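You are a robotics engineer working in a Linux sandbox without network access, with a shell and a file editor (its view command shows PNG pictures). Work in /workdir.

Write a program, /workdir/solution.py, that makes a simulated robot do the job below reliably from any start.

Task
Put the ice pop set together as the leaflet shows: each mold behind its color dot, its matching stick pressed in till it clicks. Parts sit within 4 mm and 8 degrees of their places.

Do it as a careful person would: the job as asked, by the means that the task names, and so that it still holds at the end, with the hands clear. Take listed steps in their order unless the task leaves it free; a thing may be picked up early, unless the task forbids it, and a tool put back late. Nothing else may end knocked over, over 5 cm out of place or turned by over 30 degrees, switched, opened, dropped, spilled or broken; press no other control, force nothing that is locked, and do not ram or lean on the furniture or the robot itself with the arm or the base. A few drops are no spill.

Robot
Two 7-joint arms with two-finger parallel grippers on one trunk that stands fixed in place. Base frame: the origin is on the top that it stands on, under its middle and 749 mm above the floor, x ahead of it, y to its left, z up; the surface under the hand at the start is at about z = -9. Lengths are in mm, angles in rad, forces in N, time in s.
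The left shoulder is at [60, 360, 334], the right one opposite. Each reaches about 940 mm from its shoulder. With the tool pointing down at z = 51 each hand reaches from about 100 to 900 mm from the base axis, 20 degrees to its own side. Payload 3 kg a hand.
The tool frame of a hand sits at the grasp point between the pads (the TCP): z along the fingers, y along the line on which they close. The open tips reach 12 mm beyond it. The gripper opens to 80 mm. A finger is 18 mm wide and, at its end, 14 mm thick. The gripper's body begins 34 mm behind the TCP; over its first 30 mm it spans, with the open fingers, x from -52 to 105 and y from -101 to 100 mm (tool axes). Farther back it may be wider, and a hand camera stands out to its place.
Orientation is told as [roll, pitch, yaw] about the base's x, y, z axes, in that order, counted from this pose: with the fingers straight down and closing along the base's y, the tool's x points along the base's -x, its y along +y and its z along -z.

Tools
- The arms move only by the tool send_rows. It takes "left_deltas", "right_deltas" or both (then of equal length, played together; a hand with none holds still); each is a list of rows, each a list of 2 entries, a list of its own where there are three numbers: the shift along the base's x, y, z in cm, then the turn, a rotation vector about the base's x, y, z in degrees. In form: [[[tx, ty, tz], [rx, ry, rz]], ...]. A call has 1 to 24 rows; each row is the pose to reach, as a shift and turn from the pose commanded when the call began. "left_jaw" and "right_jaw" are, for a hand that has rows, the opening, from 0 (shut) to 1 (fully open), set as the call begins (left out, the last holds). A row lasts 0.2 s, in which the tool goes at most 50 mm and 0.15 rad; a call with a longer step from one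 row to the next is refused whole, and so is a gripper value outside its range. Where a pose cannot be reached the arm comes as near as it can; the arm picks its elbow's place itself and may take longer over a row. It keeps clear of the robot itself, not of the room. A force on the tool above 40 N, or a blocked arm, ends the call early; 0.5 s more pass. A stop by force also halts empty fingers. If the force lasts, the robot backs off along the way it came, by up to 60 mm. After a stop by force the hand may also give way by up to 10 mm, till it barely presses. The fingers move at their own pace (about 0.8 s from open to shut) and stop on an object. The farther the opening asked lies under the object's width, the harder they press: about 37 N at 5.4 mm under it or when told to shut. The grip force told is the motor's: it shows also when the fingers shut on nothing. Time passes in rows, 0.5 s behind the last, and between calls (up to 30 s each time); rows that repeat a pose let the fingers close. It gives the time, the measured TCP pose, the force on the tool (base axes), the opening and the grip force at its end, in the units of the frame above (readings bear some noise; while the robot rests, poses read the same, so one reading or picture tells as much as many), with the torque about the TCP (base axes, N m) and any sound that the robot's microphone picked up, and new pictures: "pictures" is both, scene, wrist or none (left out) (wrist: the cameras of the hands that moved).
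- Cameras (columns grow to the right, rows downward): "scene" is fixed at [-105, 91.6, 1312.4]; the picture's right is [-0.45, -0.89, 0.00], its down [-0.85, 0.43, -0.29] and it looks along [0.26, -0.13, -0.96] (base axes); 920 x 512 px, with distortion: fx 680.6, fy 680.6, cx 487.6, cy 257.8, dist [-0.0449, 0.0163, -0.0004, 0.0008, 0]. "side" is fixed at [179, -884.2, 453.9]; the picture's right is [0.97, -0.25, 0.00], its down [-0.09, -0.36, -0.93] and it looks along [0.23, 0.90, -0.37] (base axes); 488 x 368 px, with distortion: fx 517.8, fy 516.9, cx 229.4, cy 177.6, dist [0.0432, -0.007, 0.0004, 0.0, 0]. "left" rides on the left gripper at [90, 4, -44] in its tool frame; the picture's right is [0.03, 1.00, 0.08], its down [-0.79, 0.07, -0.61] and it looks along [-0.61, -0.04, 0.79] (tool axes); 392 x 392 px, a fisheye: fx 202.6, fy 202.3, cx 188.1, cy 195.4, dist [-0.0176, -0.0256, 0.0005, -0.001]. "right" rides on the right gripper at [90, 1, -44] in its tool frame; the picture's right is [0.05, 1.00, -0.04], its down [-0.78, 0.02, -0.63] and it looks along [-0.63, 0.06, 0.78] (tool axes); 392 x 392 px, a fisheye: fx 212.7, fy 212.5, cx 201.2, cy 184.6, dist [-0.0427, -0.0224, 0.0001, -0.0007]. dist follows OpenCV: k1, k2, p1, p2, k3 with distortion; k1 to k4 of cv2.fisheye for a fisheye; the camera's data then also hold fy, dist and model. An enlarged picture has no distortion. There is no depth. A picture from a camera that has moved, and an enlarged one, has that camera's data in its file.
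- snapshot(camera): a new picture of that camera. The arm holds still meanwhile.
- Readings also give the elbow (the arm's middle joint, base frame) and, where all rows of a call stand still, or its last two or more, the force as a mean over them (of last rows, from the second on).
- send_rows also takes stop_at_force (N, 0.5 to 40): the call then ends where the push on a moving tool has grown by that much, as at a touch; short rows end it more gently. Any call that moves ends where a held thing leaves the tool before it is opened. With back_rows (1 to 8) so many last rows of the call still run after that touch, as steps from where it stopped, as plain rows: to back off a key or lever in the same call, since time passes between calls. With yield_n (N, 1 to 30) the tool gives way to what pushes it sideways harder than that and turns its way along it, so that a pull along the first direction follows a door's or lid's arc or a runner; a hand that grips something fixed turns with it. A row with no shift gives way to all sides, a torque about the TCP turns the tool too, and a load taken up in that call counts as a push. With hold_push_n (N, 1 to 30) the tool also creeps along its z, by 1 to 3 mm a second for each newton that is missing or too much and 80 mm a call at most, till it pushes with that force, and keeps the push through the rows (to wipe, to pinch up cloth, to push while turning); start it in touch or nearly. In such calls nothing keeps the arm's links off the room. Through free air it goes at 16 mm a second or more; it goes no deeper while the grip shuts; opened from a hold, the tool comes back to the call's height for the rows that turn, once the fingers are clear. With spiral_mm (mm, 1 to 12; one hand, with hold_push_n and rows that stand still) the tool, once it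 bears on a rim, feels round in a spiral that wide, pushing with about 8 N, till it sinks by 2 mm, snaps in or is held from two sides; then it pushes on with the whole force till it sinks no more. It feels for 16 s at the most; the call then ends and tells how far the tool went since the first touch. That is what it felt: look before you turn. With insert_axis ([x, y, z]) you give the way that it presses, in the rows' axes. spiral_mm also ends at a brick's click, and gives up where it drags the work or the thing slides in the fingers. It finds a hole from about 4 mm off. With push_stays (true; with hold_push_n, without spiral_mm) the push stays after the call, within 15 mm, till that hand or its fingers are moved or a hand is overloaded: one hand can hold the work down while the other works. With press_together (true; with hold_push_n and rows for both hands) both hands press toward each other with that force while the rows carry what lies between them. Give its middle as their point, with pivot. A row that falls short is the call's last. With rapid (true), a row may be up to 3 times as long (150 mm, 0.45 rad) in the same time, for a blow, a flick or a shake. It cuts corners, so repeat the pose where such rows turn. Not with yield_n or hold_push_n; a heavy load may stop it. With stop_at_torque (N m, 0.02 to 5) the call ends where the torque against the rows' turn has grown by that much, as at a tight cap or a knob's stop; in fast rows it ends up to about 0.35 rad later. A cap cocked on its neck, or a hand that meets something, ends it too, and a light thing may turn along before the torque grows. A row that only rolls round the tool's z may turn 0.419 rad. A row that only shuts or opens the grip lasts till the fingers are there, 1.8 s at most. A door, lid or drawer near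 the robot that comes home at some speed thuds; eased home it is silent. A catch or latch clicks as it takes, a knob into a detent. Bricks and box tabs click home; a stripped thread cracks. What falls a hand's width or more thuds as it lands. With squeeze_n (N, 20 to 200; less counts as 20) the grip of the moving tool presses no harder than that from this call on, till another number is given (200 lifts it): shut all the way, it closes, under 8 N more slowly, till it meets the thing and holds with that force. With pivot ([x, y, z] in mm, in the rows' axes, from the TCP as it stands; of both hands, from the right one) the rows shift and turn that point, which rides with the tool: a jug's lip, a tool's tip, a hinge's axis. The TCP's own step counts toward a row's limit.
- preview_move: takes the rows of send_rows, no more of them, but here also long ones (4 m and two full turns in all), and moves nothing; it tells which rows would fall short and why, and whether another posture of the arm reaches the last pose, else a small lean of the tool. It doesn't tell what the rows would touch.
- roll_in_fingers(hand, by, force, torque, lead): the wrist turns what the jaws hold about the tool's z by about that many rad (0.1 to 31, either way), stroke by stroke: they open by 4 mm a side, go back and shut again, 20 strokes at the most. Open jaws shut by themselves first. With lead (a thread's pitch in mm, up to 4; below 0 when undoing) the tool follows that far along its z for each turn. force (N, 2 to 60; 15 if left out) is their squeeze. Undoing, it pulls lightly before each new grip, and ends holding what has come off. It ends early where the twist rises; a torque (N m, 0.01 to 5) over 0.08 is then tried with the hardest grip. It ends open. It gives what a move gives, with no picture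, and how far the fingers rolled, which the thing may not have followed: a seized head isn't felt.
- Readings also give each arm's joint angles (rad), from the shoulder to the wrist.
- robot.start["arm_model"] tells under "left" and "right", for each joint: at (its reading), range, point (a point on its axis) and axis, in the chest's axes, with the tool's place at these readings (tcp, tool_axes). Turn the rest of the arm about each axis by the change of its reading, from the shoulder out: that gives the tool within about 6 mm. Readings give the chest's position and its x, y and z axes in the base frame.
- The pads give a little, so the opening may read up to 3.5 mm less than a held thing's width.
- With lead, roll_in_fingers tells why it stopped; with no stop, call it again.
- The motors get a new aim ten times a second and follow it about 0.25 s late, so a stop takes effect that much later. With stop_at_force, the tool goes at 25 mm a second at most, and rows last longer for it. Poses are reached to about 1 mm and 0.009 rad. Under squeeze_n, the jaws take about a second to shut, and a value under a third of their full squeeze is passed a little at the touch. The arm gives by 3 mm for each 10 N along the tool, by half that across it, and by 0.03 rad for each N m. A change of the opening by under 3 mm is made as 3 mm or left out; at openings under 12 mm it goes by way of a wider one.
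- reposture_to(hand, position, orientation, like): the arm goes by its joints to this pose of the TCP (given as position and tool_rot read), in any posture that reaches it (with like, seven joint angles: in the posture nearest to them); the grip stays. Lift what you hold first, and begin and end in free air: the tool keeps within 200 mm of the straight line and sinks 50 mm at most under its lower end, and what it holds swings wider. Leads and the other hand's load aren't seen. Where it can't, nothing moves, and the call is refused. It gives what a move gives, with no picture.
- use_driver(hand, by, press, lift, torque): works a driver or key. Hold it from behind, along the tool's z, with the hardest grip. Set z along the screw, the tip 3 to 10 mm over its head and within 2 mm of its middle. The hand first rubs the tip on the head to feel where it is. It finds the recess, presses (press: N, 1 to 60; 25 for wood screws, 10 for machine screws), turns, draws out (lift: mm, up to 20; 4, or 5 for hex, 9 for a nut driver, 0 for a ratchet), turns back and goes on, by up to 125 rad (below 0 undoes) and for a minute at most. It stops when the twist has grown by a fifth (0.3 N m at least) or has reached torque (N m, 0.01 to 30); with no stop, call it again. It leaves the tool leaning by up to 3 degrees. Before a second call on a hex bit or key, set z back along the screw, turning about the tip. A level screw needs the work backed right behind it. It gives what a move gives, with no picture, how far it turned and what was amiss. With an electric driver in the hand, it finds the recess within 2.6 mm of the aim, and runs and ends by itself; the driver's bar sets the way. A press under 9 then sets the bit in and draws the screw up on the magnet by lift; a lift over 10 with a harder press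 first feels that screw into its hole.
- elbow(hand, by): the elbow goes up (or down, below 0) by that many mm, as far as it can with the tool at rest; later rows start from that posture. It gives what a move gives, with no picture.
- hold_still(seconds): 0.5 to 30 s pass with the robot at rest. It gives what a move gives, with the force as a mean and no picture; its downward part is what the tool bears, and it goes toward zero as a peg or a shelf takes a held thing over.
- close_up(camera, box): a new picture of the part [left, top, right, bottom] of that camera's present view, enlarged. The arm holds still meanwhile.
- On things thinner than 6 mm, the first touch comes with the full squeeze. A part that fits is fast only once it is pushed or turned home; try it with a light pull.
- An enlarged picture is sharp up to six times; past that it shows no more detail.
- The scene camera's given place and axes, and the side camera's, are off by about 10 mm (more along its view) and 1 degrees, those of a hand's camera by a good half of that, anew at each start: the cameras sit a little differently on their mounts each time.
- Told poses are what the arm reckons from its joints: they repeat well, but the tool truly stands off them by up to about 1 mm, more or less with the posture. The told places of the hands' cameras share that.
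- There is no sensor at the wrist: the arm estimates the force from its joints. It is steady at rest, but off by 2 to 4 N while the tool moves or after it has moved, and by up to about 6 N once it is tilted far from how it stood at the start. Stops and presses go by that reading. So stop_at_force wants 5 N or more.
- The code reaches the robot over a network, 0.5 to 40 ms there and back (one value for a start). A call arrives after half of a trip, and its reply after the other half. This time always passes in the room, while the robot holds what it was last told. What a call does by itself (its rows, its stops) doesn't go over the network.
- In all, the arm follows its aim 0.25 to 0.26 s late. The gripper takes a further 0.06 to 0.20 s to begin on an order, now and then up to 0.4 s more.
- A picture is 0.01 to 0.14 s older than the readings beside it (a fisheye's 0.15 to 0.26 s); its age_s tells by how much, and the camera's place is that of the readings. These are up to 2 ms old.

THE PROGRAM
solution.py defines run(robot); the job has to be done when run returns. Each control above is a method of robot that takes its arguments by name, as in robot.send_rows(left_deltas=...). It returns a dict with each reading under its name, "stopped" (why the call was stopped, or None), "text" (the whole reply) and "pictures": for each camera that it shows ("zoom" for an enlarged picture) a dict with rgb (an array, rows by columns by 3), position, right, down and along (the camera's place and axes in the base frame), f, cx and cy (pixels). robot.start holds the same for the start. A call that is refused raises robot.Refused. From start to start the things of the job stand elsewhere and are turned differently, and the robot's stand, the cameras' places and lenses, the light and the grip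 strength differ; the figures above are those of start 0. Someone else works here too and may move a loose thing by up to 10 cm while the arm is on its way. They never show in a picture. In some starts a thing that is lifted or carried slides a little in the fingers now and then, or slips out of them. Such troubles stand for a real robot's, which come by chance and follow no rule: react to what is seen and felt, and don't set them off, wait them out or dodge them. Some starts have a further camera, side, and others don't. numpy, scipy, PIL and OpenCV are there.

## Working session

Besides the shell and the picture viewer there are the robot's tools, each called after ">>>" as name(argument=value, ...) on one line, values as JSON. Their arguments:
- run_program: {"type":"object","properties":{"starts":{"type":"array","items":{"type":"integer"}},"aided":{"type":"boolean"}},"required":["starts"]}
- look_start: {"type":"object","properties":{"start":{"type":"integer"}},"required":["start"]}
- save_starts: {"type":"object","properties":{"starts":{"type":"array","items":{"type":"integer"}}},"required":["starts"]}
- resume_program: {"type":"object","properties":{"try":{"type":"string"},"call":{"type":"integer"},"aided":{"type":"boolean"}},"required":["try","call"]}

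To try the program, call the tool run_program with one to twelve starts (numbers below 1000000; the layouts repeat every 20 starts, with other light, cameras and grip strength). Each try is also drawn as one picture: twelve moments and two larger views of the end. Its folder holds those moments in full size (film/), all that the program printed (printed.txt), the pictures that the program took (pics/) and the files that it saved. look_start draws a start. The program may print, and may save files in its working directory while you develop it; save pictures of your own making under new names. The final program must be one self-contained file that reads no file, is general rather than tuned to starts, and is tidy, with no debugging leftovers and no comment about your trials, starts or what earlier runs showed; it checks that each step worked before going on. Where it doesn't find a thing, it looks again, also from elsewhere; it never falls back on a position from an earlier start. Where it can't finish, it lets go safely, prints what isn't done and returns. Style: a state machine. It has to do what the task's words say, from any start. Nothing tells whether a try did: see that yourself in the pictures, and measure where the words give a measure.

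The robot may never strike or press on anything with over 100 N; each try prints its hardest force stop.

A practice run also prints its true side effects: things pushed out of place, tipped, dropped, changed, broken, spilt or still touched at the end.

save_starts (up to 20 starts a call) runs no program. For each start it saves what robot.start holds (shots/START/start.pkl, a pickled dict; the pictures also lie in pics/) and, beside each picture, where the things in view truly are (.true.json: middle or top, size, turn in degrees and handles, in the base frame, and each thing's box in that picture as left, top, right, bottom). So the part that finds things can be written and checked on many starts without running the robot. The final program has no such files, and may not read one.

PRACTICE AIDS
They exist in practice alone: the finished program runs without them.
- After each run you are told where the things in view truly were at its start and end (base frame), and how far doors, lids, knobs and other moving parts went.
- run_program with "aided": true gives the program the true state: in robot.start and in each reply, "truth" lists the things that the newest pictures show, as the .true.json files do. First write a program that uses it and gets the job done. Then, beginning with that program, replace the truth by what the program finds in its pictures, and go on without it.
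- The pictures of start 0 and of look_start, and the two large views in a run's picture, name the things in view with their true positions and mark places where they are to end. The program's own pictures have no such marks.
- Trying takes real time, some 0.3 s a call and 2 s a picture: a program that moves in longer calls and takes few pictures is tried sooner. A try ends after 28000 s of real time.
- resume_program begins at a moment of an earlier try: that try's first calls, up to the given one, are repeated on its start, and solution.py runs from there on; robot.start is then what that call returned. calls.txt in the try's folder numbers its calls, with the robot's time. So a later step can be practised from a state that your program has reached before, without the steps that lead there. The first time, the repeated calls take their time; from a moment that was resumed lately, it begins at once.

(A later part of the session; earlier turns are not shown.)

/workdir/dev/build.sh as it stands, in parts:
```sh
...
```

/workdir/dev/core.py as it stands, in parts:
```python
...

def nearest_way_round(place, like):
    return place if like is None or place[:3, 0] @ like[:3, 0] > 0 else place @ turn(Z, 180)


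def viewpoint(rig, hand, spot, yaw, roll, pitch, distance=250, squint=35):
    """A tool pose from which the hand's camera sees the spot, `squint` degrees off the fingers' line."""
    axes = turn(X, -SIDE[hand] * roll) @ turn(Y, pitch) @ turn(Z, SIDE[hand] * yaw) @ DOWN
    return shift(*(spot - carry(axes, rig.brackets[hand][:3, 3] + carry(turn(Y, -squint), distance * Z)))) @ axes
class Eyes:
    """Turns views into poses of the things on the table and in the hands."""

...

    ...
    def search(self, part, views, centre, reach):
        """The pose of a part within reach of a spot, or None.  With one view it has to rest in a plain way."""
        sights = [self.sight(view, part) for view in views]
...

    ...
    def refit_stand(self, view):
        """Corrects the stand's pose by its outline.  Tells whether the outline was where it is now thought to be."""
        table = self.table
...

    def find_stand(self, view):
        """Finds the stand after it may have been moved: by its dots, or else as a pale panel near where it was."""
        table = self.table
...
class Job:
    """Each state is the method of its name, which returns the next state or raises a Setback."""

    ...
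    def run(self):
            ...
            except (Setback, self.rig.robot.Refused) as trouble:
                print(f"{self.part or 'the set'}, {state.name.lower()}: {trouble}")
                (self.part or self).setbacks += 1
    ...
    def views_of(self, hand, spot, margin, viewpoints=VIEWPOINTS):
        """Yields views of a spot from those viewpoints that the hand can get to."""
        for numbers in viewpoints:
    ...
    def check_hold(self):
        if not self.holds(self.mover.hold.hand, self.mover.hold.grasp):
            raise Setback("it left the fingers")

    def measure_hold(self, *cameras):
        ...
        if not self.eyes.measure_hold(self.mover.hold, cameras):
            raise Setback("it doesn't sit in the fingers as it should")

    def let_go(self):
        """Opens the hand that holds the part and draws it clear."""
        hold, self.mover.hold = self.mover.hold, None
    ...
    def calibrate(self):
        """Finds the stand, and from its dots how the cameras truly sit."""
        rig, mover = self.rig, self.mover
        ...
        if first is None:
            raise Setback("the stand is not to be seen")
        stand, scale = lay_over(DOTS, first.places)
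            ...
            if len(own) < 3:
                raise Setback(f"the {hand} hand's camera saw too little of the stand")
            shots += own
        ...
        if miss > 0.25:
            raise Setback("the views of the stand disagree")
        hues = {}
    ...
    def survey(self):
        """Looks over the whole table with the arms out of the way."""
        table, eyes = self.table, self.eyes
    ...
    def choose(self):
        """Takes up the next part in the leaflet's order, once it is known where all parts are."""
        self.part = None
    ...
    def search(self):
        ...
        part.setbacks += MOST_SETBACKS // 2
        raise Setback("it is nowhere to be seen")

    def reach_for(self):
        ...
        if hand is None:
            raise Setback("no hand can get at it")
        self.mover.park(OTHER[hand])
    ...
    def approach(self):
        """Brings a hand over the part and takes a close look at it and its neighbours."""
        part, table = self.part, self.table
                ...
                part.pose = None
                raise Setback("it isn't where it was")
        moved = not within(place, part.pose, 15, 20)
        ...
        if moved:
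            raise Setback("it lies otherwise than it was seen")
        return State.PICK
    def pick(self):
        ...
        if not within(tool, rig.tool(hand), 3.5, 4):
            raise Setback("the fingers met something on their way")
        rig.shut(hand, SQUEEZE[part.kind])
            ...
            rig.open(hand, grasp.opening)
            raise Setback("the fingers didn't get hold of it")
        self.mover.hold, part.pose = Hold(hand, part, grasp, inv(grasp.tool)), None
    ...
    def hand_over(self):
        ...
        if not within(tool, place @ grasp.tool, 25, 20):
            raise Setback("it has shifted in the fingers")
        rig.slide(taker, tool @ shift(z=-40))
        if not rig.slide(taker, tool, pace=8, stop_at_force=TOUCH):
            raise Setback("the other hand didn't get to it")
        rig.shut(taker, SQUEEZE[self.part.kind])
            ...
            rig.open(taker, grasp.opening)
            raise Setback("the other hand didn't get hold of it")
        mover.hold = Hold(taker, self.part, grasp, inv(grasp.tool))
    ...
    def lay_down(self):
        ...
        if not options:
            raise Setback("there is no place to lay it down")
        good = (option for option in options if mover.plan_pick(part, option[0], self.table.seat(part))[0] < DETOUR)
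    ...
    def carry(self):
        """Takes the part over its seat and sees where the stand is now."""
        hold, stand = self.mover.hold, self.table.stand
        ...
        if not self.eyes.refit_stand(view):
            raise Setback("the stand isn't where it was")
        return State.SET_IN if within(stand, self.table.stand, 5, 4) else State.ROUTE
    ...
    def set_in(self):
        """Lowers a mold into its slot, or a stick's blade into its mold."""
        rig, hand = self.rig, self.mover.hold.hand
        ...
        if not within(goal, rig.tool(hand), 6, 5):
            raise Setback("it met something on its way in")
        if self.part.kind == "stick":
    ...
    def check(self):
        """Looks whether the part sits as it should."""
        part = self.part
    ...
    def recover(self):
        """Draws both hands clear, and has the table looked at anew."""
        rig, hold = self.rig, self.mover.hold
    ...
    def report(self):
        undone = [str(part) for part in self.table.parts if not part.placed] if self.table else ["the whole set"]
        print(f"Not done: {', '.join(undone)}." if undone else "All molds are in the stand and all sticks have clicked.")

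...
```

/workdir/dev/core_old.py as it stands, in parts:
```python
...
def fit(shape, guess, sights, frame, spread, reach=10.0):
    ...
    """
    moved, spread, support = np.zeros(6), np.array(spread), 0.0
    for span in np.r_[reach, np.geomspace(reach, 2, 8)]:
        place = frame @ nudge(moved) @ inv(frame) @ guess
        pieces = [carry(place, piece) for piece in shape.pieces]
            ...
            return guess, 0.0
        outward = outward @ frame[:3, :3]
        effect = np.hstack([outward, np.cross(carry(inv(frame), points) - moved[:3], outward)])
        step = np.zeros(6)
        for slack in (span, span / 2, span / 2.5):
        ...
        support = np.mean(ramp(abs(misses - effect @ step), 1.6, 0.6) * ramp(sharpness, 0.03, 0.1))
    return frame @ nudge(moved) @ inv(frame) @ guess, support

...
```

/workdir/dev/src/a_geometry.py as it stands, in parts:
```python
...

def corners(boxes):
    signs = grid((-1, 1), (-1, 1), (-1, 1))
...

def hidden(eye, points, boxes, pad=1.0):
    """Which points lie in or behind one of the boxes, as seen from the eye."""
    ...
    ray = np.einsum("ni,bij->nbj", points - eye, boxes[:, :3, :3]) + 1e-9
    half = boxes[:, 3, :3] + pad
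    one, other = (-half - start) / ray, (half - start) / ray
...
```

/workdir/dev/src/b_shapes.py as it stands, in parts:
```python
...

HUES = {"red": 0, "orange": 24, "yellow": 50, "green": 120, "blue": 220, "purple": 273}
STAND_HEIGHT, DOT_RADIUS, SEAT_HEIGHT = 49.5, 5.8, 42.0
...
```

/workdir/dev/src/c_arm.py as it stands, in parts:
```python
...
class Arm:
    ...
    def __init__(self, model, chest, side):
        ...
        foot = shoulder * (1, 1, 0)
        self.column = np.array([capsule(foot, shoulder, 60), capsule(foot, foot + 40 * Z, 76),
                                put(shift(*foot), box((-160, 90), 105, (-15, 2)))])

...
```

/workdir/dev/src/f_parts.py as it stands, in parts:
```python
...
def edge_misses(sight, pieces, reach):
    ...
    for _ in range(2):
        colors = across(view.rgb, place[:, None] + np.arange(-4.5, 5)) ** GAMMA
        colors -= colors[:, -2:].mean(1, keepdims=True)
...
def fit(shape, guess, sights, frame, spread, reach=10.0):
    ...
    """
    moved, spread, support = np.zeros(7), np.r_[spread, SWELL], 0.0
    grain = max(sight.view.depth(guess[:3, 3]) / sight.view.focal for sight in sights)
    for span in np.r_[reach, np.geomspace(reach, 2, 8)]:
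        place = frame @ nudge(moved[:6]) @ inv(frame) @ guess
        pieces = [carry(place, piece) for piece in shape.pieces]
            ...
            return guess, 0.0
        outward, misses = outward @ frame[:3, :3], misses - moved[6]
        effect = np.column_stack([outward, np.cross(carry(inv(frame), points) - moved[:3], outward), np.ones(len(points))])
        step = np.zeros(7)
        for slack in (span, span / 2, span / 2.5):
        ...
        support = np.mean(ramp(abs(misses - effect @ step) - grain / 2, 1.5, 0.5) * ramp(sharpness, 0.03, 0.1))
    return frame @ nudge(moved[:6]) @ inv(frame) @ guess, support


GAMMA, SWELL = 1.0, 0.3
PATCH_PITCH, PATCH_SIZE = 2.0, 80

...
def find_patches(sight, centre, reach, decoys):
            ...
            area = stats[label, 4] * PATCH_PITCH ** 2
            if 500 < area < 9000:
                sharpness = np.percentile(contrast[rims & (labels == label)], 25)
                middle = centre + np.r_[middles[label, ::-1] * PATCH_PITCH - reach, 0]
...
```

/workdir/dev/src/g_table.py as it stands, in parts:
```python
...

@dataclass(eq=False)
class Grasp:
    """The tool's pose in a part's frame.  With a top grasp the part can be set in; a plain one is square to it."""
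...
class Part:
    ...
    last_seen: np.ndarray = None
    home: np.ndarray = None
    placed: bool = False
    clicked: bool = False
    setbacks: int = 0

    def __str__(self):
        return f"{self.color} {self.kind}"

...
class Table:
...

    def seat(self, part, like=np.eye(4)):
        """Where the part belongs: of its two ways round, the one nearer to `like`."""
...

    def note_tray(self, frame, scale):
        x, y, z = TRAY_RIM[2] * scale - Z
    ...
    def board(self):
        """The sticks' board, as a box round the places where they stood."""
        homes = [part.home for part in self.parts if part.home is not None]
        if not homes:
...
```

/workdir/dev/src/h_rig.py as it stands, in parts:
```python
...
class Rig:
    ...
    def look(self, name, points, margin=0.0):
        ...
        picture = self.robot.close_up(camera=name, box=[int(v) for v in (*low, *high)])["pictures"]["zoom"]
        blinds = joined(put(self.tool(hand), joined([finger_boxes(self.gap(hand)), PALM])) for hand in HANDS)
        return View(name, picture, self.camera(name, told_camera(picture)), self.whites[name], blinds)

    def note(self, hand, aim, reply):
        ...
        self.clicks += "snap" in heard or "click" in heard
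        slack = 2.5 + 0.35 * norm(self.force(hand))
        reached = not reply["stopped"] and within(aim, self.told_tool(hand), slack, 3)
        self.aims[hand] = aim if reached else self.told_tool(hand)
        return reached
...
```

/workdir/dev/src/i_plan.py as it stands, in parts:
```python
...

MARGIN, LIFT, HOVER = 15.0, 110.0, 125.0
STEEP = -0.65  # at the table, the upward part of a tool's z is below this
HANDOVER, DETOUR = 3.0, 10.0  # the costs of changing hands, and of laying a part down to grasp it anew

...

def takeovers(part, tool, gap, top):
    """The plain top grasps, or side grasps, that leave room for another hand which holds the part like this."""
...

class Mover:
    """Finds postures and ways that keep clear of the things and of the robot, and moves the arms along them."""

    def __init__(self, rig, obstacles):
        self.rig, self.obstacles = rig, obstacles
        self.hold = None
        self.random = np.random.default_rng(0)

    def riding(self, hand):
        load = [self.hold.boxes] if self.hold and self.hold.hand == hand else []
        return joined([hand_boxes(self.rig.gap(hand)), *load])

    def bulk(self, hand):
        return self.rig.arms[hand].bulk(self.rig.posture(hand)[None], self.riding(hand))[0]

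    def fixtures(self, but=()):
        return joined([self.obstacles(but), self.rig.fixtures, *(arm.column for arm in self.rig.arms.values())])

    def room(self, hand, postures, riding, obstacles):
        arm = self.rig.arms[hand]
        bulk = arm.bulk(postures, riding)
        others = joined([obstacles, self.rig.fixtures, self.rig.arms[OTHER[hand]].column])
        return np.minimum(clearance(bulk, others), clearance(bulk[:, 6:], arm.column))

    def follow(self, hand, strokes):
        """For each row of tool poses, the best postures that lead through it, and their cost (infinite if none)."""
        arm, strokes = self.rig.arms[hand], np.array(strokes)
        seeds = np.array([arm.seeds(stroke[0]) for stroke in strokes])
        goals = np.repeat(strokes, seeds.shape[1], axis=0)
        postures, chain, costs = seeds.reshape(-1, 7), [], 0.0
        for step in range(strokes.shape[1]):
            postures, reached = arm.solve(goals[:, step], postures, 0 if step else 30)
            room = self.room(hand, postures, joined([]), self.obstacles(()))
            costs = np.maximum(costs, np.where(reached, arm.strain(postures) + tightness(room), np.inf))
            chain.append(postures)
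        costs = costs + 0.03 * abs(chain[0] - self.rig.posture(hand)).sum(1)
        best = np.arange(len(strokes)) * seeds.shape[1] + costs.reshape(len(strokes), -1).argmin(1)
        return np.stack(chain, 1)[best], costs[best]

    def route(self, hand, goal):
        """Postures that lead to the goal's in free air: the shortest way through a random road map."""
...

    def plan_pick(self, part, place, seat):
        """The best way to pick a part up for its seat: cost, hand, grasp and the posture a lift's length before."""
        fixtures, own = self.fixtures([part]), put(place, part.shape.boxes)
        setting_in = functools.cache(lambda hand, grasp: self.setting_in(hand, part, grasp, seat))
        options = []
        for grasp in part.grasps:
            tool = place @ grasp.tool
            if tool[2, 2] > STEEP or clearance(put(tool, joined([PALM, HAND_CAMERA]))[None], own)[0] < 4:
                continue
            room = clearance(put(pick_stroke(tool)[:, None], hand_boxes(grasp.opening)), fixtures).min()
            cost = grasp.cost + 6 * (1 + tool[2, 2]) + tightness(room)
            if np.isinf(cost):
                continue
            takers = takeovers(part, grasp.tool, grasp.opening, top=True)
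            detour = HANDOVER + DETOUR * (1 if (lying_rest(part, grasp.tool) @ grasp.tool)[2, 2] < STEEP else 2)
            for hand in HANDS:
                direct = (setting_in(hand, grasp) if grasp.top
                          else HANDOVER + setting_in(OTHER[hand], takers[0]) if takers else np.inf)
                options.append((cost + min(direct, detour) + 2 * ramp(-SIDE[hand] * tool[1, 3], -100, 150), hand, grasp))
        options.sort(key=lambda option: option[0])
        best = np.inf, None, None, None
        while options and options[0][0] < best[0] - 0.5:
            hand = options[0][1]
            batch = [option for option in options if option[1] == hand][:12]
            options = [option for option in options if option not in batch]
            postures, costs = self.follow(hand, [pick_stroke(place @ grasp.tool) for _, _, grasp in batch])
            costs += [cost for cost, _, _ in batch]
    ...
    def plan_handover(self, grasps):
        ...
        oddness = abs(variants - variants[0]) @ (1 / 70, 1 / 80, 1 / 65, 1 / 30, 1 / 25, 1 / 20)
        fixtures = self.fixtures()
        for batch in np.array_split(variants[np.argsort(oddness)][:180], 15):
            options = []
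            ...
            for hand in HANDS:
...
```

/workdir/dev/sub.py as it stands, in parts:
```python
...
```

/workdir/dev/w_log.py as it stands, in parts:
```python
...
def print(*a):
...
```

```bash
cd /workdir/dev && python3 - <<'EOF'
from sub import *
f='f_parts.py'
sub(f," ** GAMMA","")
sub(f,"GAMMA, SWELL = 1.0, 0.3\n","")
sub(f,"np.zeros(7), np.r_[spread, SWELL], 0.0","np.zeros(6), np.array(spread), 0.0")
sub(f,"place = frame @ nudge(moved[:6])","place = frame @ nudge(moved)")
sub(f,"return frame @ nudge(moved[:6])","return frame @ nudge(moved)")
sub(f,"outward, misses = outward @ frame[:3, :3], misses - moved[6]","outward = outward @ frame[:3, :3]")
sub(f,"np.column_stack([outward, np.cross(carry(inv(frame), points) - moved[:3], outward), np.ones(len(points))])","np.hstack([outward, np.cross(carry(inv(frame), points) - moved[:3], outward)])")
sub(f,"step = np.zeros(7)","step = np.zeros(6)")
EOF
./build.sh; cat > t11.py <<'EOF'
from vw import *
import re
np.set_printoptions(precision=1)
ims=[]
for run in ['011_start%d'%k for k in (0,1,2,6)]:
    L=open(f'../runs/{run}/log.txt').read()
    for m in re.finditer(r'hold \w+ \[(\d+)\]',L):
        v,tb,e=load(run,int(m[1])); h=v.d['hold']; p=tb.by[h[1]]; t=v.d['truth'].get(f'{p.color} ice pop {p.kind}')
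        if p.kind!='stick' or not t: continue
        tool=v.d['tools'][h[0]]; g=tool@h[2]; s=e.sight(v,p)
        print(run[-1],v.n,'nominal',tool[:3,:3].T@(carry(g,p.shape.middle)-t['centre']),t['tilt'],end=' ')
        for sp in (0.25,0.003):
            pl,sup=fit(p.shape,g,[s],tool,(6,.7,6,.02,sp,.02),5); d=inv(tool)@pl@inv(h[2])
            print('| %.2f'%sup,d[:3,3],'%.1f'%np.degrees(spin(d))[1],'err',tool[:3,:3].T@(carry(pl,p.shape.middle)-t['centre']),end=' ')
        print()
        ims.append(draw(v,[(p.shape,pl,(255,0,255))],520,(tool[:3,3]+tool[:3,2]*15,58)))
show(ims[2:5]+ims[9:12])
EOF
python3 t11.py
```

```text
0 143 nominal [ 2.5 -0.4 -4. ] 1 | 0.89 [-3.8  0.1  5.9] 1.3 err [-0.7 -0.3  2. ] | 0.86 [-3.4  0.1  5.6] -0.0 err [-0.9 -0.3  1.6] 
0 148 nominal [ 2.7  0.1 -5.4] 0 | 0.92 [-4.  -0.2  6.7] -0.7 err [-1.6 -0.1  1.3] | 0.91 [-3.9 -0.2  6.7] -0.0 err [-1.1 -0.1  1.2] 
0 153 nominal [-1.4 -0.3  1.5] 0 | 0.91 [-1.2 -0.5  3.8] 8.5 err [ 1.3 -0.4  4.9] | 0.92 [ 0.3 -0.3  0.6] 0.0 err [-1.  -0.6  2. ] 
0 162 nominal [-1.3 -0.4  0.7] 0 | 0.94 [-1.1 -0.4  3.6] 9.2 err [ 1.7 -0.3  4. ] | 0.96 [ 0.2 -0.2  0.4] 0.0 err [-1.1 -0.5  1.1] 
0 171 nominal [-1.5  0.6  1.5] 0 | 0.92 [-1.5 -0.5  3.8] 8.8 err [1.  0.1 5.1] | 0.92 [ 0.2 -0.4  0.4] -0.0 err [-1.3  0.   1.9] 
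0 180 nominal [-1.   0.2  1.6] 1 | 0.65 [-1.2 -0.2  3.7] 6.9 err [0.9 0.2 5.1] | 0.58 [ 0.4 -0.1  3.7] 0.0 err [-0.6  0.1  5.3] 
0 254 nominal [-0.7  0.5  0.4] 0 | 0.55 [ 0.8 -0.3  3.7] 6.3 err [2.9 0.3 3.9] | 0.56 [-0.1 -0.3  4.1] 0.0 err [-0.8  0.3  4.5] 
0 343 nominal [-5.9  0.5  0.4] 2 | 0.71 [ 2.  -0.1  3.3] 9.2 err [0.3 0.4 3.3] | 0.73 [ 3.6 -0.   3.4] 0.0 err [-2.3  0.4  3.8] 
1 199 nominal [ 0.  -0.2 -0.2] 0 | 0.98 [-0.4  0.3 -0.8] -1.2 err [-1.   0.2 -1.1] | 1.00 [-0.7  0.4 -0.7] -0.0 err [-0.6  0.1 -0.8] 
1 204 nominal [-0.1 -0.4 -1.1] 0 | 0.95 [-0.1  0.  -1.2] 1.9 err [ 0.7 -0.5 -2.2] | 0.96 [-0.4  0.1 -1.2] 0.0 err [-0.4 -0.4 -2.2] 
1 209 nominal [-2.1  0.   1.9] 0 | 0.93 [ 1.   0.1 -1.4] 6.2 err [ 1.7 -0.2  0.3] | 0.90 [-0.7  0.2 -0.9] 0.0 err [-2.8  0.2  1. ] 
1 246 nominal [-2.7  0.5  1.7] 0 | 0.80 [ 1.3  0.6 -0.8] 6.7 err [1.6 0.9 0.8] | 0.68 [ 0.5  0.6 -0.3] 0.0 err [-2.2  1.   1.5] 
1 261 nominal [-0.5  0.4 -0.8] 0 | 1.00 [-0.7  0.2 -0.5] 1.6 err [-0.6  0.5 -1. ] | 1.00 [-0.1  0.1 -0.8] 0.0 err [-0.6  0.5 -1.6] 
1 270 nominal [-3.1  0.4  1.5] 1 | 0.79 [ 1.6  0.3 -0.2] 6.6 err [1.6 0.5 1.1] | 0.72 [0.3 0.4 0.3] 0.0 err [-2.8  0.7  1.8] 
2 81 nominal [ 3.  -0.2 -3.2] 0 | 0.99 [-3.3  0.2  4.1] -1.9 err [-1.1 -0.   0.7] | 0.99 [-3.9  0.1  4.4] -0.0 err [-0.8 -0.1  1.2] 
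2 86 nominal [ 1.2  0.2 -2.3] 1 | 0.93 [-2.8 -0.1  4.2] 2.5 err [-0.5  0.1  1.9] | 0.95 [-2.7 -0.1  3.7] 0.0 err [-1.4  0.2  1.3] 
2 167 nominal [-3.8 -0.1  0.7] 0 | 0.93 [1.9 0.1 0.7] -0.5 err [-2.   0.1  1.4] | 0.93 [1.9 0.1 0.8] -0.0 err [-1.8  0.1  1.5] 
6 215 nominal [-136.6  296.  -115.3] 0 | 0.96 [-2.7 -0.1  2.6] 0.0 err [-139.2  296.  -112.8] | 0.96 [-2.7 -0.1  2.6] -0.0 err [-139.3  296.  -112.8] 
6 300 nominal [-1.6 -1.1  1.6] 0 | 0.95 [-1.5 -0.2  2.3] 8.6 err [ 0.9 -0.8  3.6] | 0.87 [-0.4 -0.  -0.6] 0.0 err [-1.9 -1.   1. ] 
6 309 nominal [-1.7 -0.3 -0.5] 1 | 0.85 [-1.   0.   2.4] 0.2 err [-2.6 -0.2  2. ] | 0.86 [-1.2 -0.   2.7] 0.0 err [-2.8 -0.3  2.3] 
6 318 nominal [ 0.6 -0.4  0.6] 0 | 0.74 [-2.7 -0.2  4.4] 10.4 err [ 2.6 -0.4  4.6] | 0.56 [-1.3 -0.   4.7] 0.0 err [-0.7 -0.3  5.3] 
6 337 nominal [-3.5 -0.6  2.1] 0 | 0.78 [ 0.8 -0.5  2.6] 7.6 err [ 0.9 -0.9  4.5] | 0.66 [ 1.5 -0.2  0.5] 0.0 err [-2.  -0.9  2.6] 
```

View /workdir/dev/v.jpg

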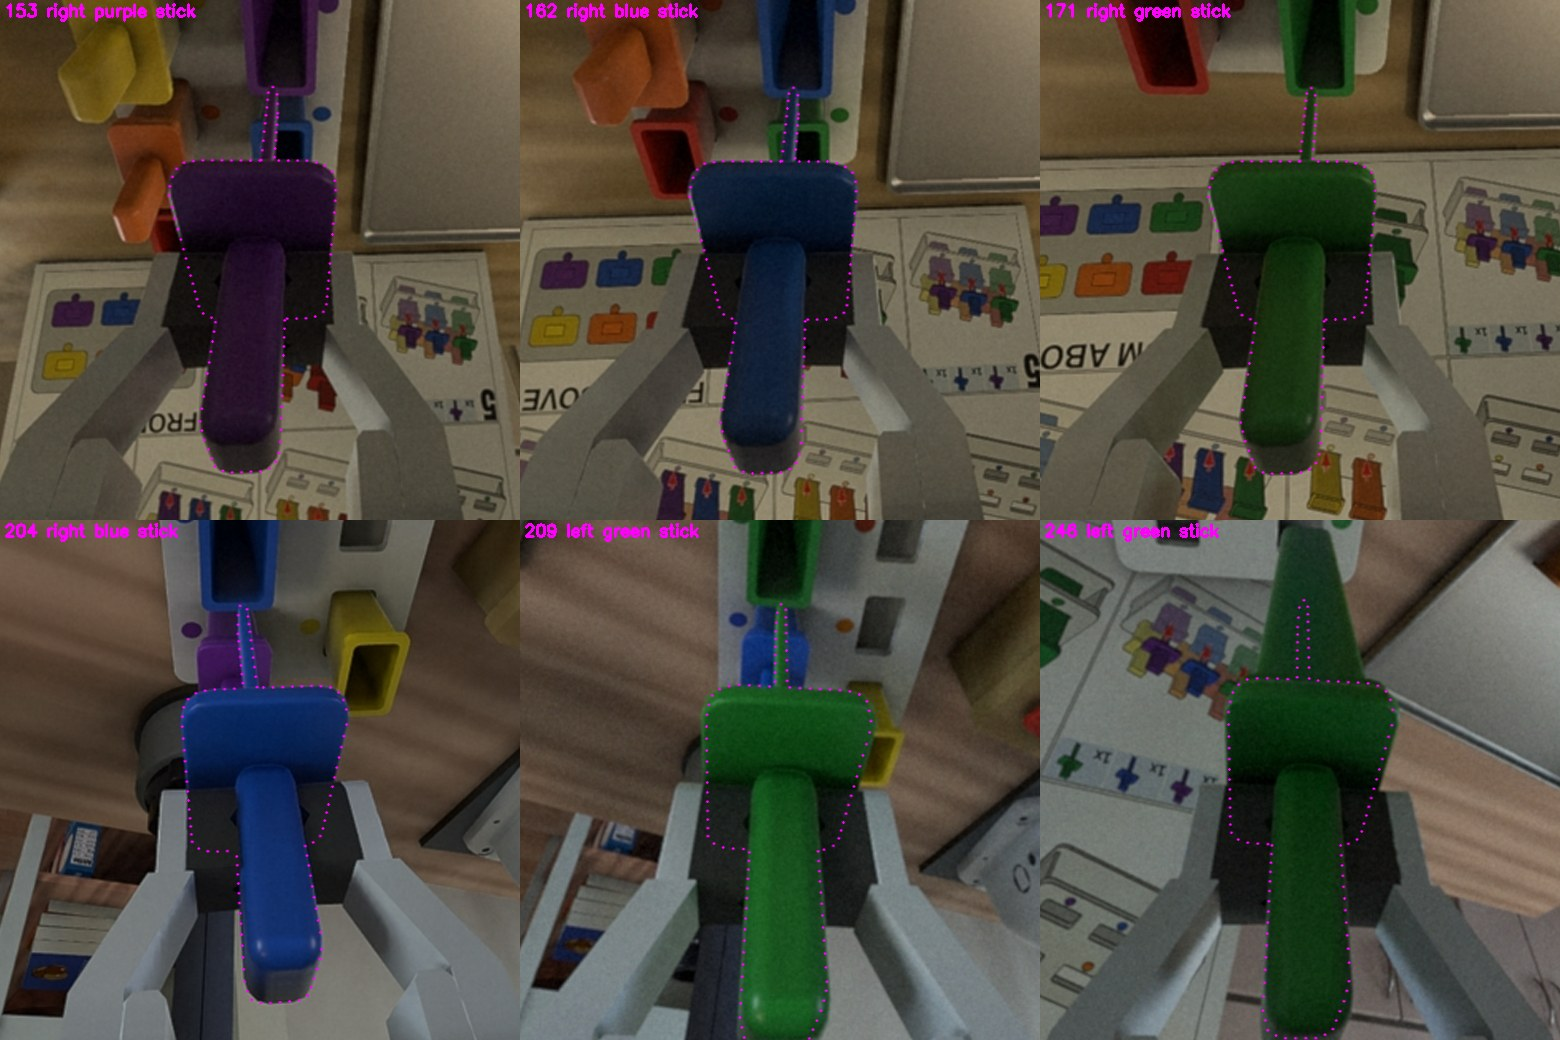

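```bash
cd /workdir/dev && cp -r src src_011 && python3 - <<'EOF'
from sub import *
# geometry
f='a_geometry.py'
sub(f,'''def corners(boxes):''','''def padded(boxes, pad):
    return boxes + np.diag([0, 0, 0, pad])


def corners(boxes):''')
sub(f,'def hidden(eye, points, boxes, pad=1.0):','def hidden(eye, points, boxes):')
sub(f,'half = boxes[:, 3, :3] + pad','half = boxes[:, 3, :3] + boxes[:, 3, 3:] + 1')
sub('b_shapes.py','"red": 0, "orange": 24, "yellow": 50, "green": 120, "blue": 220, "purple": 273','"red": 3, "orange": 25, "yellow": 50, "green": 120, "blue": 221, "purple": 274')
sub('c_arm.py','''        self.column = np.array([capsule(foot, shoulder, 60), capsule(foot, foot + 40 * Z, 76),
                                put(shift(*foot), box((-160, 90), 105, (-15, 2)))])''','''        self.column = np.array([capsule(foot, shoulder, 60), capsule(foot, foot + 120 * Z, 92),
                                capsule(shoulder - Z, shoulder, 92), put(shift(*foot), box((-140, 70), 85, (-15, 2)))])''')
# parts
f='f_parts.py'
sub(f,'''            if 500 < area < 9000:
''','''            if 500 < area < 9000 and np.mean(top[labels == label] > level) > 0.6:
''')
# table
f='g_table.py'
sub(f,'''    home: np.ndarray = None
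    placed: bool = False
    clicked: bool = False
    setbacks: int = 0
''','''    home: np.ndarray = None
    placed: bool = False
    clicked: bool = False
    setbacks: int = 0
    mirages: list = field(default_factory=list)  # where it seemed to be from afar, but wasn't
    failed: list = field(default_factory=list)  # (hand, grasp) of the picks that went wrong
''')
between(f,'    def seat(self, part','    def note_tray','''    def seat(self, part):
        """Where the part belongs: a mold in its slot, a stick in its mold."""
        twin = self.twin(part)
        if part.kind == "stick" and twin.placed:
            return twin.pose
        return self.stand @ shift(*(SLOTS[part.slot] + SEAT_HEIGHT * Z) * self.scale)

    def in_its_mold(self, part, place):
        offset = inv(self.seat(part)) @ place
        return part.kind == "stick" and norm(offset[:2, 3]) < 22 and abs(offset[2, 3]) < 40 and offset[2, 2] > 0.85

    def note(self, part, place):
        part.pose = place
        part.last_seen = part.middle
        standing = place[2, 2] > 0.98 and abs(place[2, 3] - self.level - part.shape.rests[0][2, 3]) < 8
        if part.kind == "stick" and standing:
            if part.home is not None and apart(part.home, place)[0] > 12:
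                self.move_board(nearest_way_round(place, part.home) @ inv(part.home))
            part.home = place

    def move_board(self, move):
        for part in self.parts:
            if part.home is not None:
                part.home = move @ part.home

    def note_stand(self, place):
        """What sits in the stand goes along with it."""
        place = flat_pose(*place[:2, 3], self.stand[2, 3], np.degrees(spin(place)[2]))
        riders = [part for part in self.parts if part.placed or part.pose is not None and self.in_its_mold(part, part.pose)]
        for part in riders:
            self.note(part, place @ inv(self.stand) @ part.pose)
        self.stand = place

''')
sub(f,'homes = [part.home for part','homes = [part.home[:2, 3] for part')
sub(f,'''@dataclass(eq=False)
class Part:''','''def nearest_way_round(place, like):
    """A part looks the same after half a turn about its length."""
    return place if like is None or place[:3, 0] @ like[:3, 0] > 0 else place @ turn(Z, 180)


@dataclass(eq=False)
class Part:''')
# rig
f='h_rig.py'
sub(f,'''        slack = 2.5 + 0.35 * norm(self.force(hand))
        reached = not reply["stopped"] and within(aim, self.told_tool(hand), slack, 3)
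''','''        reached = not reply["stopped"] and "out of reach" not in reply["text"]
''')
sub(f,'''        blinds = joined(put(self.tool(hand), joined([finger_boxes(self.gap(hand)), PALM])) for hand in HANDS)
''','''        blinds = joined(put(self.tool(hand), joined([finger_boxes(self.gap(hand)), PALM, *[HAND_CAMERA] * (hand != name)]))
                        for hand in HANDS)
''')
# plan
f='i_plan.py'
sub(f,'''MARGIN, LIFT, HOVER = 15.0, 110.0, 125.0
''','''MARGIN, LIFT, HOVER = 15.0, 110.0, 125.0
ARM_GAP = 21.0  # what the robot keeps between its two arms
''')
between(f,'class Mover:','    def plan_pick','''class Mover:
    """Finds postures and ways that keep clear of the things and of the robot, and moves the arms along them."""

    def __init__(self, rig, obstacles):
        self.rig, self.obstacles = rig, obstacles
        self.hold = None
        self.parked = {hand: joined([]) for hand in HANDS}
        self.random = np.random.default_rng(0)

    def riding(self, hand):
        load = [self.hold.boxes] if self.hold and self.hold.hand == hand else []
        return joined([hand_boxes(self.rig.gap(hand)), *load])

    def bulk(self, hand):
        return self.rig.arms[hand].bulk(self.rig.posture(hand)[None], self.riding(hand))[0]

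    def around(self, hand, other_arm=None, but=()):
        """What this arm has to keep clear of.  Unless its boxes are given, the other arm is taken to be parked."""
        other = OTHER[hand]
        other_arm = joined([self.rig.arms[other].column, self.parked[other] if other_arm is None else other_arm])
        return joined([self.obstacles(but), self.rig.fixtures, padded(other_arm, ARM_GAP)])

    def room(self, hand, postures, riding, obstacles):
        arm = self.rig.arms[hand]
        bulk = arm.bulk(postures, riding)
        return np.minimum(clearance(bulk, obstacles), clearance(bulk[:, 6:], arm.column))

    def hand_room(self, hand, tools, riding, obstacles):
        return clearance(put(tools[..., None, :, :], riding), joined([obstacles, self.rig.arms[hand].column]))

    def follow(self, hand, strokes, obstacles):
        """For each row of tool poses, the best postures that lead through it, and their cost (infinite if none)."""
        arm, strokes = self.rig.arms[hand], np.array(strokes)
        seeds = np.array([arm.seeds(stroke[0]) for stroke in strokes])
        goals = np.repeat(strokes, seeds.shape[1], axis=0)
        postures, chain, costs = seeds.reshape(-1, 7), [], 0.0
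        for step in range(strokes.shape[1]):
            postures, reached = arm.solve(goals[:, step], postures, 0 if step else 30)
            room = self.room(hand, postures, joined([]), obstacles)
            costs = np.maximum(costs, np.where(reached, arm.strain(postures) + tightness(room), np.inf))
            chain.append(postures)
        costs = costs + 0.03 * abs(chain[0] - self.rig.posture(hand)).sum(1)
        best = np.arange(len(strokes)) * seeds.shape[1] + costs.reshape(len(strokes), -1).argmin(1)
        return np.stack(chain, 1)[best], costs[best]

    def route(self, hand, goal):
        """Postures that lead to the goal's in free air: the shortest way through a random road map."""
        arm, riding = self.rig.arms[hand], self.riding(hand)
        obstacles = self.around(hand, self.bulk(OTHER[hand]))
        nodes = np.array([self.rig.posture(hand), goal])
        needed = np.minimum(self.room(hand, nodes, riding, obstacles) - 1, MARGIN)

        def free(i, j):
            postures = np.linspace(nodes[i], nodes[j], int(abs(nodes[i] - nodes[j]).max() / 0.04) + 3)
            from_ends = abs(postures[:, None] - nodes[:2]).max(2)
            return np.all(self.room(hand, postures, riding, obstacles)
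                          >= np.minimum((needed + 40 * np.maximum(from_ends - 0.1, 0)).min(1), MARGIN))

        for scatter in (0.0, 0.15, 0.3, 0.6):
            extra = nodes[0] + np.clip(self.random.uniform(-0.2, 1.2, (60, 1)), 0, 1) * (goal - nodes[0])
            extra = np.clip(extra + self.random.normal(0, scatter, extra.shape), arm.low + 0.15, arm.high - 0.15)
            nodes = np.concatenate([nodes, extra[self.room(hand, extra, riding, obstacles) > 25][:20 * bool(scatter)]])
            queue, visited = [(0.0, 0.0, [0])], set()
            while queue:
                _, length, way = heapq.heappop(queue)
                if way[-1] in visited or (len(way) > 1 and not free(*way[-2:])):
                    continue
                if way[-1] == 1:
                    return nodes[way]
                visited.add(way[-1])
                for node, leg in enumerate(norm(nodes - nodes[way[-1]], axis=1) + 0.3):
                    heapq.heappush(queue, (length + leg + norm(nodes[node] - goal), length + leg, way + [node]))
        raise Setback(f"the {hand} arm has no free way")

    def travel(self, hand, goal, posture):
        rig, arm = self.rig, self.rig.arms[hand]
        if within(goal, rig.tool(hand), 1.5, 1):
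            return
        way = self.route(hand, posture)
        stops = [stop for start, end in zip(way, way[1:])
                 for stop in np.linspace(start, end, int(abs(end - start)[:6].max() / 1.1) + 2)[1:]]
        for tool, stop in zip([*arm.tools(np.array(stops))[:-1], goal], stops):
            try:
                rig.swing(hand, tool, stop)
            except rig.robot.Refused:
                for via in (*arm.tools(np.linspace(rig.posture(hand), stop, 9)[1:-1]), tool):
                    if not rig.slide(hand, via, stop_at_force=12):
                        break
            if not within(tool, rig.tool(hand), 15, 8):
                raise Setback(f"the {hand} arm was stopped on its way")

    def go(self, hand, goals, other_arm=None):
        """Goes to the first of these tool poses that is free and within easy reach.  Tells whether there was one."""
        goals = np.array(goals)
        obstacles = self.around(hand, self.bulk(OTHER[hand]) if other_arm is None else other_arm)
        goals = goals[self.hand_room(hand, goals, self.riding(hand), obstacles) > MARGIN]
        for batch in (goals[first:first + 12] for first in range(0, len(goals), 12)):
            postures, costs = self.follow(hand, batch[:, None], obstacles)
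            for goal, posture in zip(batch[costs < 2.5], postures[costs < 2.5, 0]):
                self.travel(hand, goal, posture)
                return True
        return False

    def park(self, hand):
        spots = ((470, 600), (470, 520), (380, 520), (330, 440))
        if not self.go(hand, [flat_pose(x, SIDE[hand] * y, 350, SIDE[hand] * 30) @ DOWN for x, y in spots]):
            raise Setback(f"the {hand} arm has nowhere to wait")
        self.parked[hand] = self.bulk(hand)

    def watch(self, seat):
        """Brings the free hand to where its camera sees the held part and its seat from the side, if it can."""
        hand, tool = OTHER[self.hold.hand], self.rig.tool(self.hold.hand)
        points = corners(joined([put(tool, self.hold.boxes[:1]), put(seat, self.hold.part.shape.boxes[:1])]))
        screens = joined([self.obstacles(()), self.rig.fixtures, put(tool, joined([PALM, HAND_CAMERA]))])
        options = []
        for bearing, distance, slope, squint in grid(range(0, 360, 15), (310, 380, 460), (22, 34), (58, 40)):
            axes = turn(Z, bearing) @ turn(Y, slope + squint - 90) @ DOWN
            goal = viewpoint(self.rig, hand, points.mean(0), axes, distance, squint)
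            eye = carry(goal, self.rig.brackets[hand][:3, 3])
            askew = 1 - abs(unit((eye - tool[:3, 3]) * (1, 1, 0)) @ tool[:3, 1])
            options.append((3 * askew + distance / 150 + 4 * hidden(eye, points, screens).mean(), goal))
        self.rig.open(hand, FULL_GAP)
        working = joined(put(shift(z=-drop), padded(self.bulk(self.hold.hand), 10)) for drop in (0, HOVER / 2, HOVER))
        working = put(shift(z=seat[2, 3] + HOVER - (tool @ self.hold.held)[2, 3]), working)
        return self.go(hand, [goal for _, goal in sorted(options, key=lambda option: option[0])], working)

    def lowering(self, hand, tools, gap, height, but=()):
        """For lowering the tool from a height into each of these poses: the posture up there, and the cost."""
        strokes = np.array([raised(tool, (height, height / 2, 0)) for tool in tools])
        obstacles = self.around(hand, but=but)
        postures, costs = self.follow(hand, strokes, obstacles)
        return postures[:, 0], costs + tightness(self.hand_room(hand, strokes, hand_boxes(gap), obstacles).min(1))

    def setting_in(self, hand, part, grasp, seat):
        tools = [seat @ turn(Z, way) @ grasp.tool for way in (0, 180)]
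        return self.lowering(hand, tools, grasp.width + 8, HOVER, [part])[1].min()

''')
between(f,'    def plan_pick','        options.sort(','''    def plan_pick(self, part, place, seat):
        """The best way to pick a part up for its seat: cost, hand, grasp and the posture a lift's length before."""
        around, own = {hand: self.around(hand, but=[part]) for hand in HANDS}, put(place, part.shape.boxes)
        setting_in = functools.cache(lambda hand, grasp: self.setting_in(hand, part, grasp, seat))
        options = []
        for grasp in part.grasps:
            tool = place @ grasp.tool
            if tool[2, 2] > STEEP or clearance(put(tool, joined([PALM, HAND_CAMERA]))[None], own)[0] < 4:
                continue
            rooms = {hand: self.hand_room(hand, pick_stroke(tool), hand_boxes(grasp.opening), around[hand]).min()
                     for hand in HANDS}
            if np.isinf(tightness(max(rooms.values()))):
                continue
            takers = takeovers(part, grasp.tool, grasp.opening, top=True)
            detour = HANDOVER + DETOUR * (1 if (lying_rest(part, grasp.tool) @ grasp.tool)[2, 2] < STEEP else 2)
            for hand in HANDS:
                direct = (setting_in(hand, grasp) if grasp.top
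                          else HANDOVER + setting_in(OTHER[hand], takers[0]) if takers else np.inf)
                failures = sum(hand == tried and within(grasp.tool, how.tool, 15, 10) for tried, how in part.failed)
                crossing_over = ramp(-SIDE[hand] * tool[1, 3], -100, 150)
                options.append((grasp.cost + 6 * (1 + tool[2, 2]) + tightness(rooms[hand]) + min(direct, detour)
                                + 2 * crossing_over + 2 * failures ** 2, hand, grasp))
''')
sub(f,'for _, _, grasp in batch])','for _, _, grasp in batch], around[hand])')
sub(f,'''        fixtures = self.fixtures()
        for batch in np.array_split''','''        around = {hand: self.around(hand, joined([])) for hand in HANDS}
        for batch in np.array_split''')
sub(f,'''self.follow(hand, strokes[hand])
                room = clearance(put(strokes[hand][:, :, None], self.riding(hand)), fixtures).min(1)''','''self.follow(hand, strokes[hand], around[hand])
                room = self.hand_room(hand, strokes[hand], self.riding(hand), around[hand]).min(1)''')
sub(f,'bulks[taker][k])[0] > MARGIN','bulks[taker][k])[0] > ARM_GAP + 5')
sub(f,'''        fixtures = self.fixtures()
        tall = fixtures[[corners([one])[:, 2].max() > level + 6 for one in fixtures]]
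''','''        fixtures = joined([self.around(self.hold.hand), self.rig.arms[self.hold.hand].column])
        tall = fixtures[[corners([one])[:, 2].max() > level + 6 for one in fixtures]]
''')
sub(f,'''def takeovers(''','''def viewpoint(rig, hand, spot, axes, distance, squint):
    """The tool pose with these axes from which the camera sees the spot, `squint` degrees off the fingers' line."""
    return shift(*(spot - carry(axes, rig.brackets[hand][:3, 3] + carry(turn(Y, -squint), distance * Z)))) @ axes


def takeovers(''')
EOF
cat > src/j_eyes.py <<'EOF'
# ---------------------------------------------------------------- looking for things

# How far a fit may shift (mm) and turn (rad) a thing: on its support, in its slot, in the air, between the pads.
RESTING = (15, 15, 0.3, 0.005, 0.005, 0.4)
SLOTTED = (1, 1, 0.01, 1e-4, 1e-4, 0.03)
LOOSE = (15, 15, 15, 0.4, 0.4, 0.4)
PINCHED = (6, 0.7, 6, 0.06, 0.25, 0.03)


class Eyes:
    """Turns views into poses of the things on the table and in the hands."""

    def __init__(self, rig, table, hues):
        self.rig, self.table, self.hues = rig, table, hues

    def sight(self, view, part):
        twin, usual = self.table.twin(part), HUES[part.color]
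        hue = usual + 0.4 * ((self.hues[view.name][part.slot] - usual + 180) % 360 - 180)
        leeway = 7 if part.color in ("red", "orange", "yellow") else 15
        return Sight(view, view.tint(hue, leeway), self.table.screens([part, twin]),
                     joined([]) if twin.pose is None else put(twin.pose, padded(twin.shape.boxes, 1.5)))

    def refit(self, part, guess, views, spread=RESTING, reach=8.0):
        sights = [self.sight(view, part) for view in views]
        return fit(part.shape, guess, sights, shift(*carry(guess, part.shape.middle)), spread, reach)

    def search(self, part, views, centre, reach):
        """The pose of a part within reach of a spot, or None.  With one view it has to rest in a plain way."""
        sights = [self.sight(view, part) for view in views]
        centre = np.r_[centre[:2], self.table.level + 15]
        decoys = joined([self.table.leaflet, sights[0].alike])
        sets = itertools.product(*(find_patches(sight, centre, reach, decoys) for sight in sights))
        guesses = [guess for patches in sets if len(patches) == 1 or crossing(patches)[1] < 12
                   for guess in guess_poses(part.shape, patches, self.table.level)]
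        best_score, best = 1.2, None
        for overlap, guess in sorted(guesses, key=lambda guess: -guess[0])[:6 * len(views)]:
            place, support = fit(part.shape, guess, sights, shift(*carry(guess, part.shape.middle)),
                                 *((RESTING, 6) if len(views) == 1 else (LOOSE, 10)))
            if overlap + support > best_score:
                best_score, best = overlap + support, nearest_way_round(place, part.pose)
        return best

    def at_seat(self, part, views):
        """The pose of a part that is seen in or on its seat, or None."""
        place, support = self.refit(part, self.table.seat(part), views, LOOSE if len(views) > 1 else RESTING, 6)
        return place if support > 0.5 else None

    def measure_hold(self, hold, views):
        """Sees how the part sits in the fingers, and tells whether it is there.  One view can't tell its lean."""
        tool = self.rig.tool(hold.hand)
        sights = [self.sight(view, hold.part) for view in views]
        leans, spread = ((0, 15, -15, 30, -30), PINCHED) if len(views) > 1 else ((0,), (*PINCHED[:3], 0.02, 0.003, 0.02))
        best = None, 0.0
        for sunk, lean in itertools.product((0, 10), leans):
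            guess = tool @ shift(*(-sunk * tool[2, :3] * (1, 0, 1))) @ turn(Y, lean) @ hold.held
            found = fit(hold.part.shape, guess, sights, tool, spread, 6)
            if found[1] > best[1] + 0.03:
                best = found
            if best[1] > 0.8:
                break
        if best[1] > 0.5:
            hold.held = inv(tool) @ best[0]
        return best[1] > 0.5

    def refit_stand(self, view):
        """Corrects the stand's pose by its outline.  Tells whether the outline was where it is now thought to be."""
        table = self.table
        sight = Sight(view, view.paleness(), joined([table.part_boxes(), table.board()]), joined([]))
        place, support = fit(table.stand_shape, table.stand, [sight], table.stand, (8, 8, 0.1, 1e-3, 1e-3, 0.1))
        if support > 0.55:
            table.note_stand(place)
        return support > 0.55

    def find_stand(self, view):
        """Finds the stand after it may have been moved: by its dots, or else as a pale panel near where it was."""
        table = self.table
        seen = sight_stand(view, table.stand[:3, 3], 250, self.hues[view.name])
        if seen:
            table.note_stand(lay_over(DOTS[seen.slots], seen.places)[0])
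            return True
        score, place, _ = find_panel(view, STAND_RIM * table.scale, table.stand, 130, 80)
        if score > 0.5:
            table.note_stand(place)
        return score > 0.5


EOF
cat > src/k_job.py <<'EOF'
# ---------------------------------------------------------------- the state machine

TOUCH, FIRM_PUSH = 8.0, 31.0
SQUEEZE = {"mold": 25, "stick": 200}
MOST_SETBACKS = 10
# (yaw, roll, pitch, distance, squint) of a hand's views of a spot
VIEWPOINTS = ((50, 0, 0, 250, 40), (0, 0, 30, 250, 35), (0, 35, 0, 250, 30), (-75, 0, 0, 250, 40),
              (-90, 35, 0, 250, 18), (0, 0, 0, 300, 20), (100, 0, 0, 300, 20), (-40, 20, 15, 300, 30))


class State(Enum):
    CALIBRATE = auto()
    SURVEY = auto()
    CHOOSE = auto()
    SEARCH = auto()
    APPROACH = auto()
    PICK = auto()
    ROUTE = auto()
    HAND_OVER = auto()
    LAY_DOWN = auto()
    CARRY = auto()
    SET_IN = auto()
    PRESS = auto()
    REALIGN = auto()
    CHECK = auto()
    INSPECT = auto()
    RECOVER = auto()
    FINISH = auto()
    DONE = auto()


class Job:
    """Each state is the method of its name, which returns the next state or raises a Setback."""

    def __init__(self, robot):
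        self.rig = Rig(robot)
        self.mover = Mover(self.rig, lambda but: np.array([box(1500, 1500, (-100, 130))]))
        self.table = self.eyes = self.part = None
        self.attempt = self.meeting = None
        self.watchers = []
        self.setbacks = 0

    def run(self):
        state = State.CALIBRATE
        while state is not State.DONE:
            try:
                state = getattr(self, state.name.lower())()
            except (Setback, self.rig.robot.Refused) as trouble:
                print(f"{self.part or 'the set'}, {state.name.lower()}: {trouble}")
                state = self.after_setback(state)
        self.report()

    def after_setback(self, state):
        if state is State.FINISH:
            return State.DONE
        if state in (State.APPROACH, State.PICK) and self.attempt:
            self.part.failed.append(self.attempt)
        (self if self.part is None or state in (State.SURVEY, State.RECOVER) else self.part).setbacks += 1
        hopeless = self.setbacks >= MOST_SETBACKS or self.mover.hold and self.part.setbacks >= 2 * MOST_SETBACKS
        return State.FINISH if hopeless else State.RECOVER

    def report(self):
        undone = [str(part) for part in self.table.parts if not part.placed] if self.table else ["the whole set"]
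        print(f"Not done: {', '.join(undone)}." if undone else "All molds are in the stand and all sticks have clicked.")

    # ------------------------------------------------------------ steps that several states use

    def views_of(self, hand, spot, margin):
        """Yields views of a spot from those viewpoints that the hand can get to."""
        self.rig.open(hand, FULL_GAP)
        for yaw, roll, pitch, distance, squint in VIEWPOINTS:
            axes = turn(X, -SIDE[hand] * roll) @ turn(Y, pitch) @ turn(Z, SIDE[hand] * yaw) @ DOWN
            if self.mover.go(hand, [viewpoint(self.rig, hand, spot, axes, distance, squint)]):
                self.rig.settle(hand)
                yield self.rig.look(hand, [spot], margin)

    def look_round(self, spot, margin, count):
        """So many views of a spot from different sides, or as many as the hands can get."""
        views = []
        for hand in sorted(HANDS, key=lambda hand: abs(norm(spot - self.rig.arms[hand].points[0]) - 600)):
            if len(views) < count:
                self.mover.park(OTHER[hand])
                views += itertools.islice(self.views_of(hand, spot, margin), count - len(views))
        return views

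    def park_both(self):
        for hand in sorted(HANDS, key=lambda hand: -SIDE[hand] * self.rig.tool(hand)[1, 3]):
            self.mover.park(hand)

    def find_leaflet(self, level):
        view = self.rig.look("scene", np.r_[grid((300, 750), (-450, 450), [0]), grid([750], (-300, 300), [265])])
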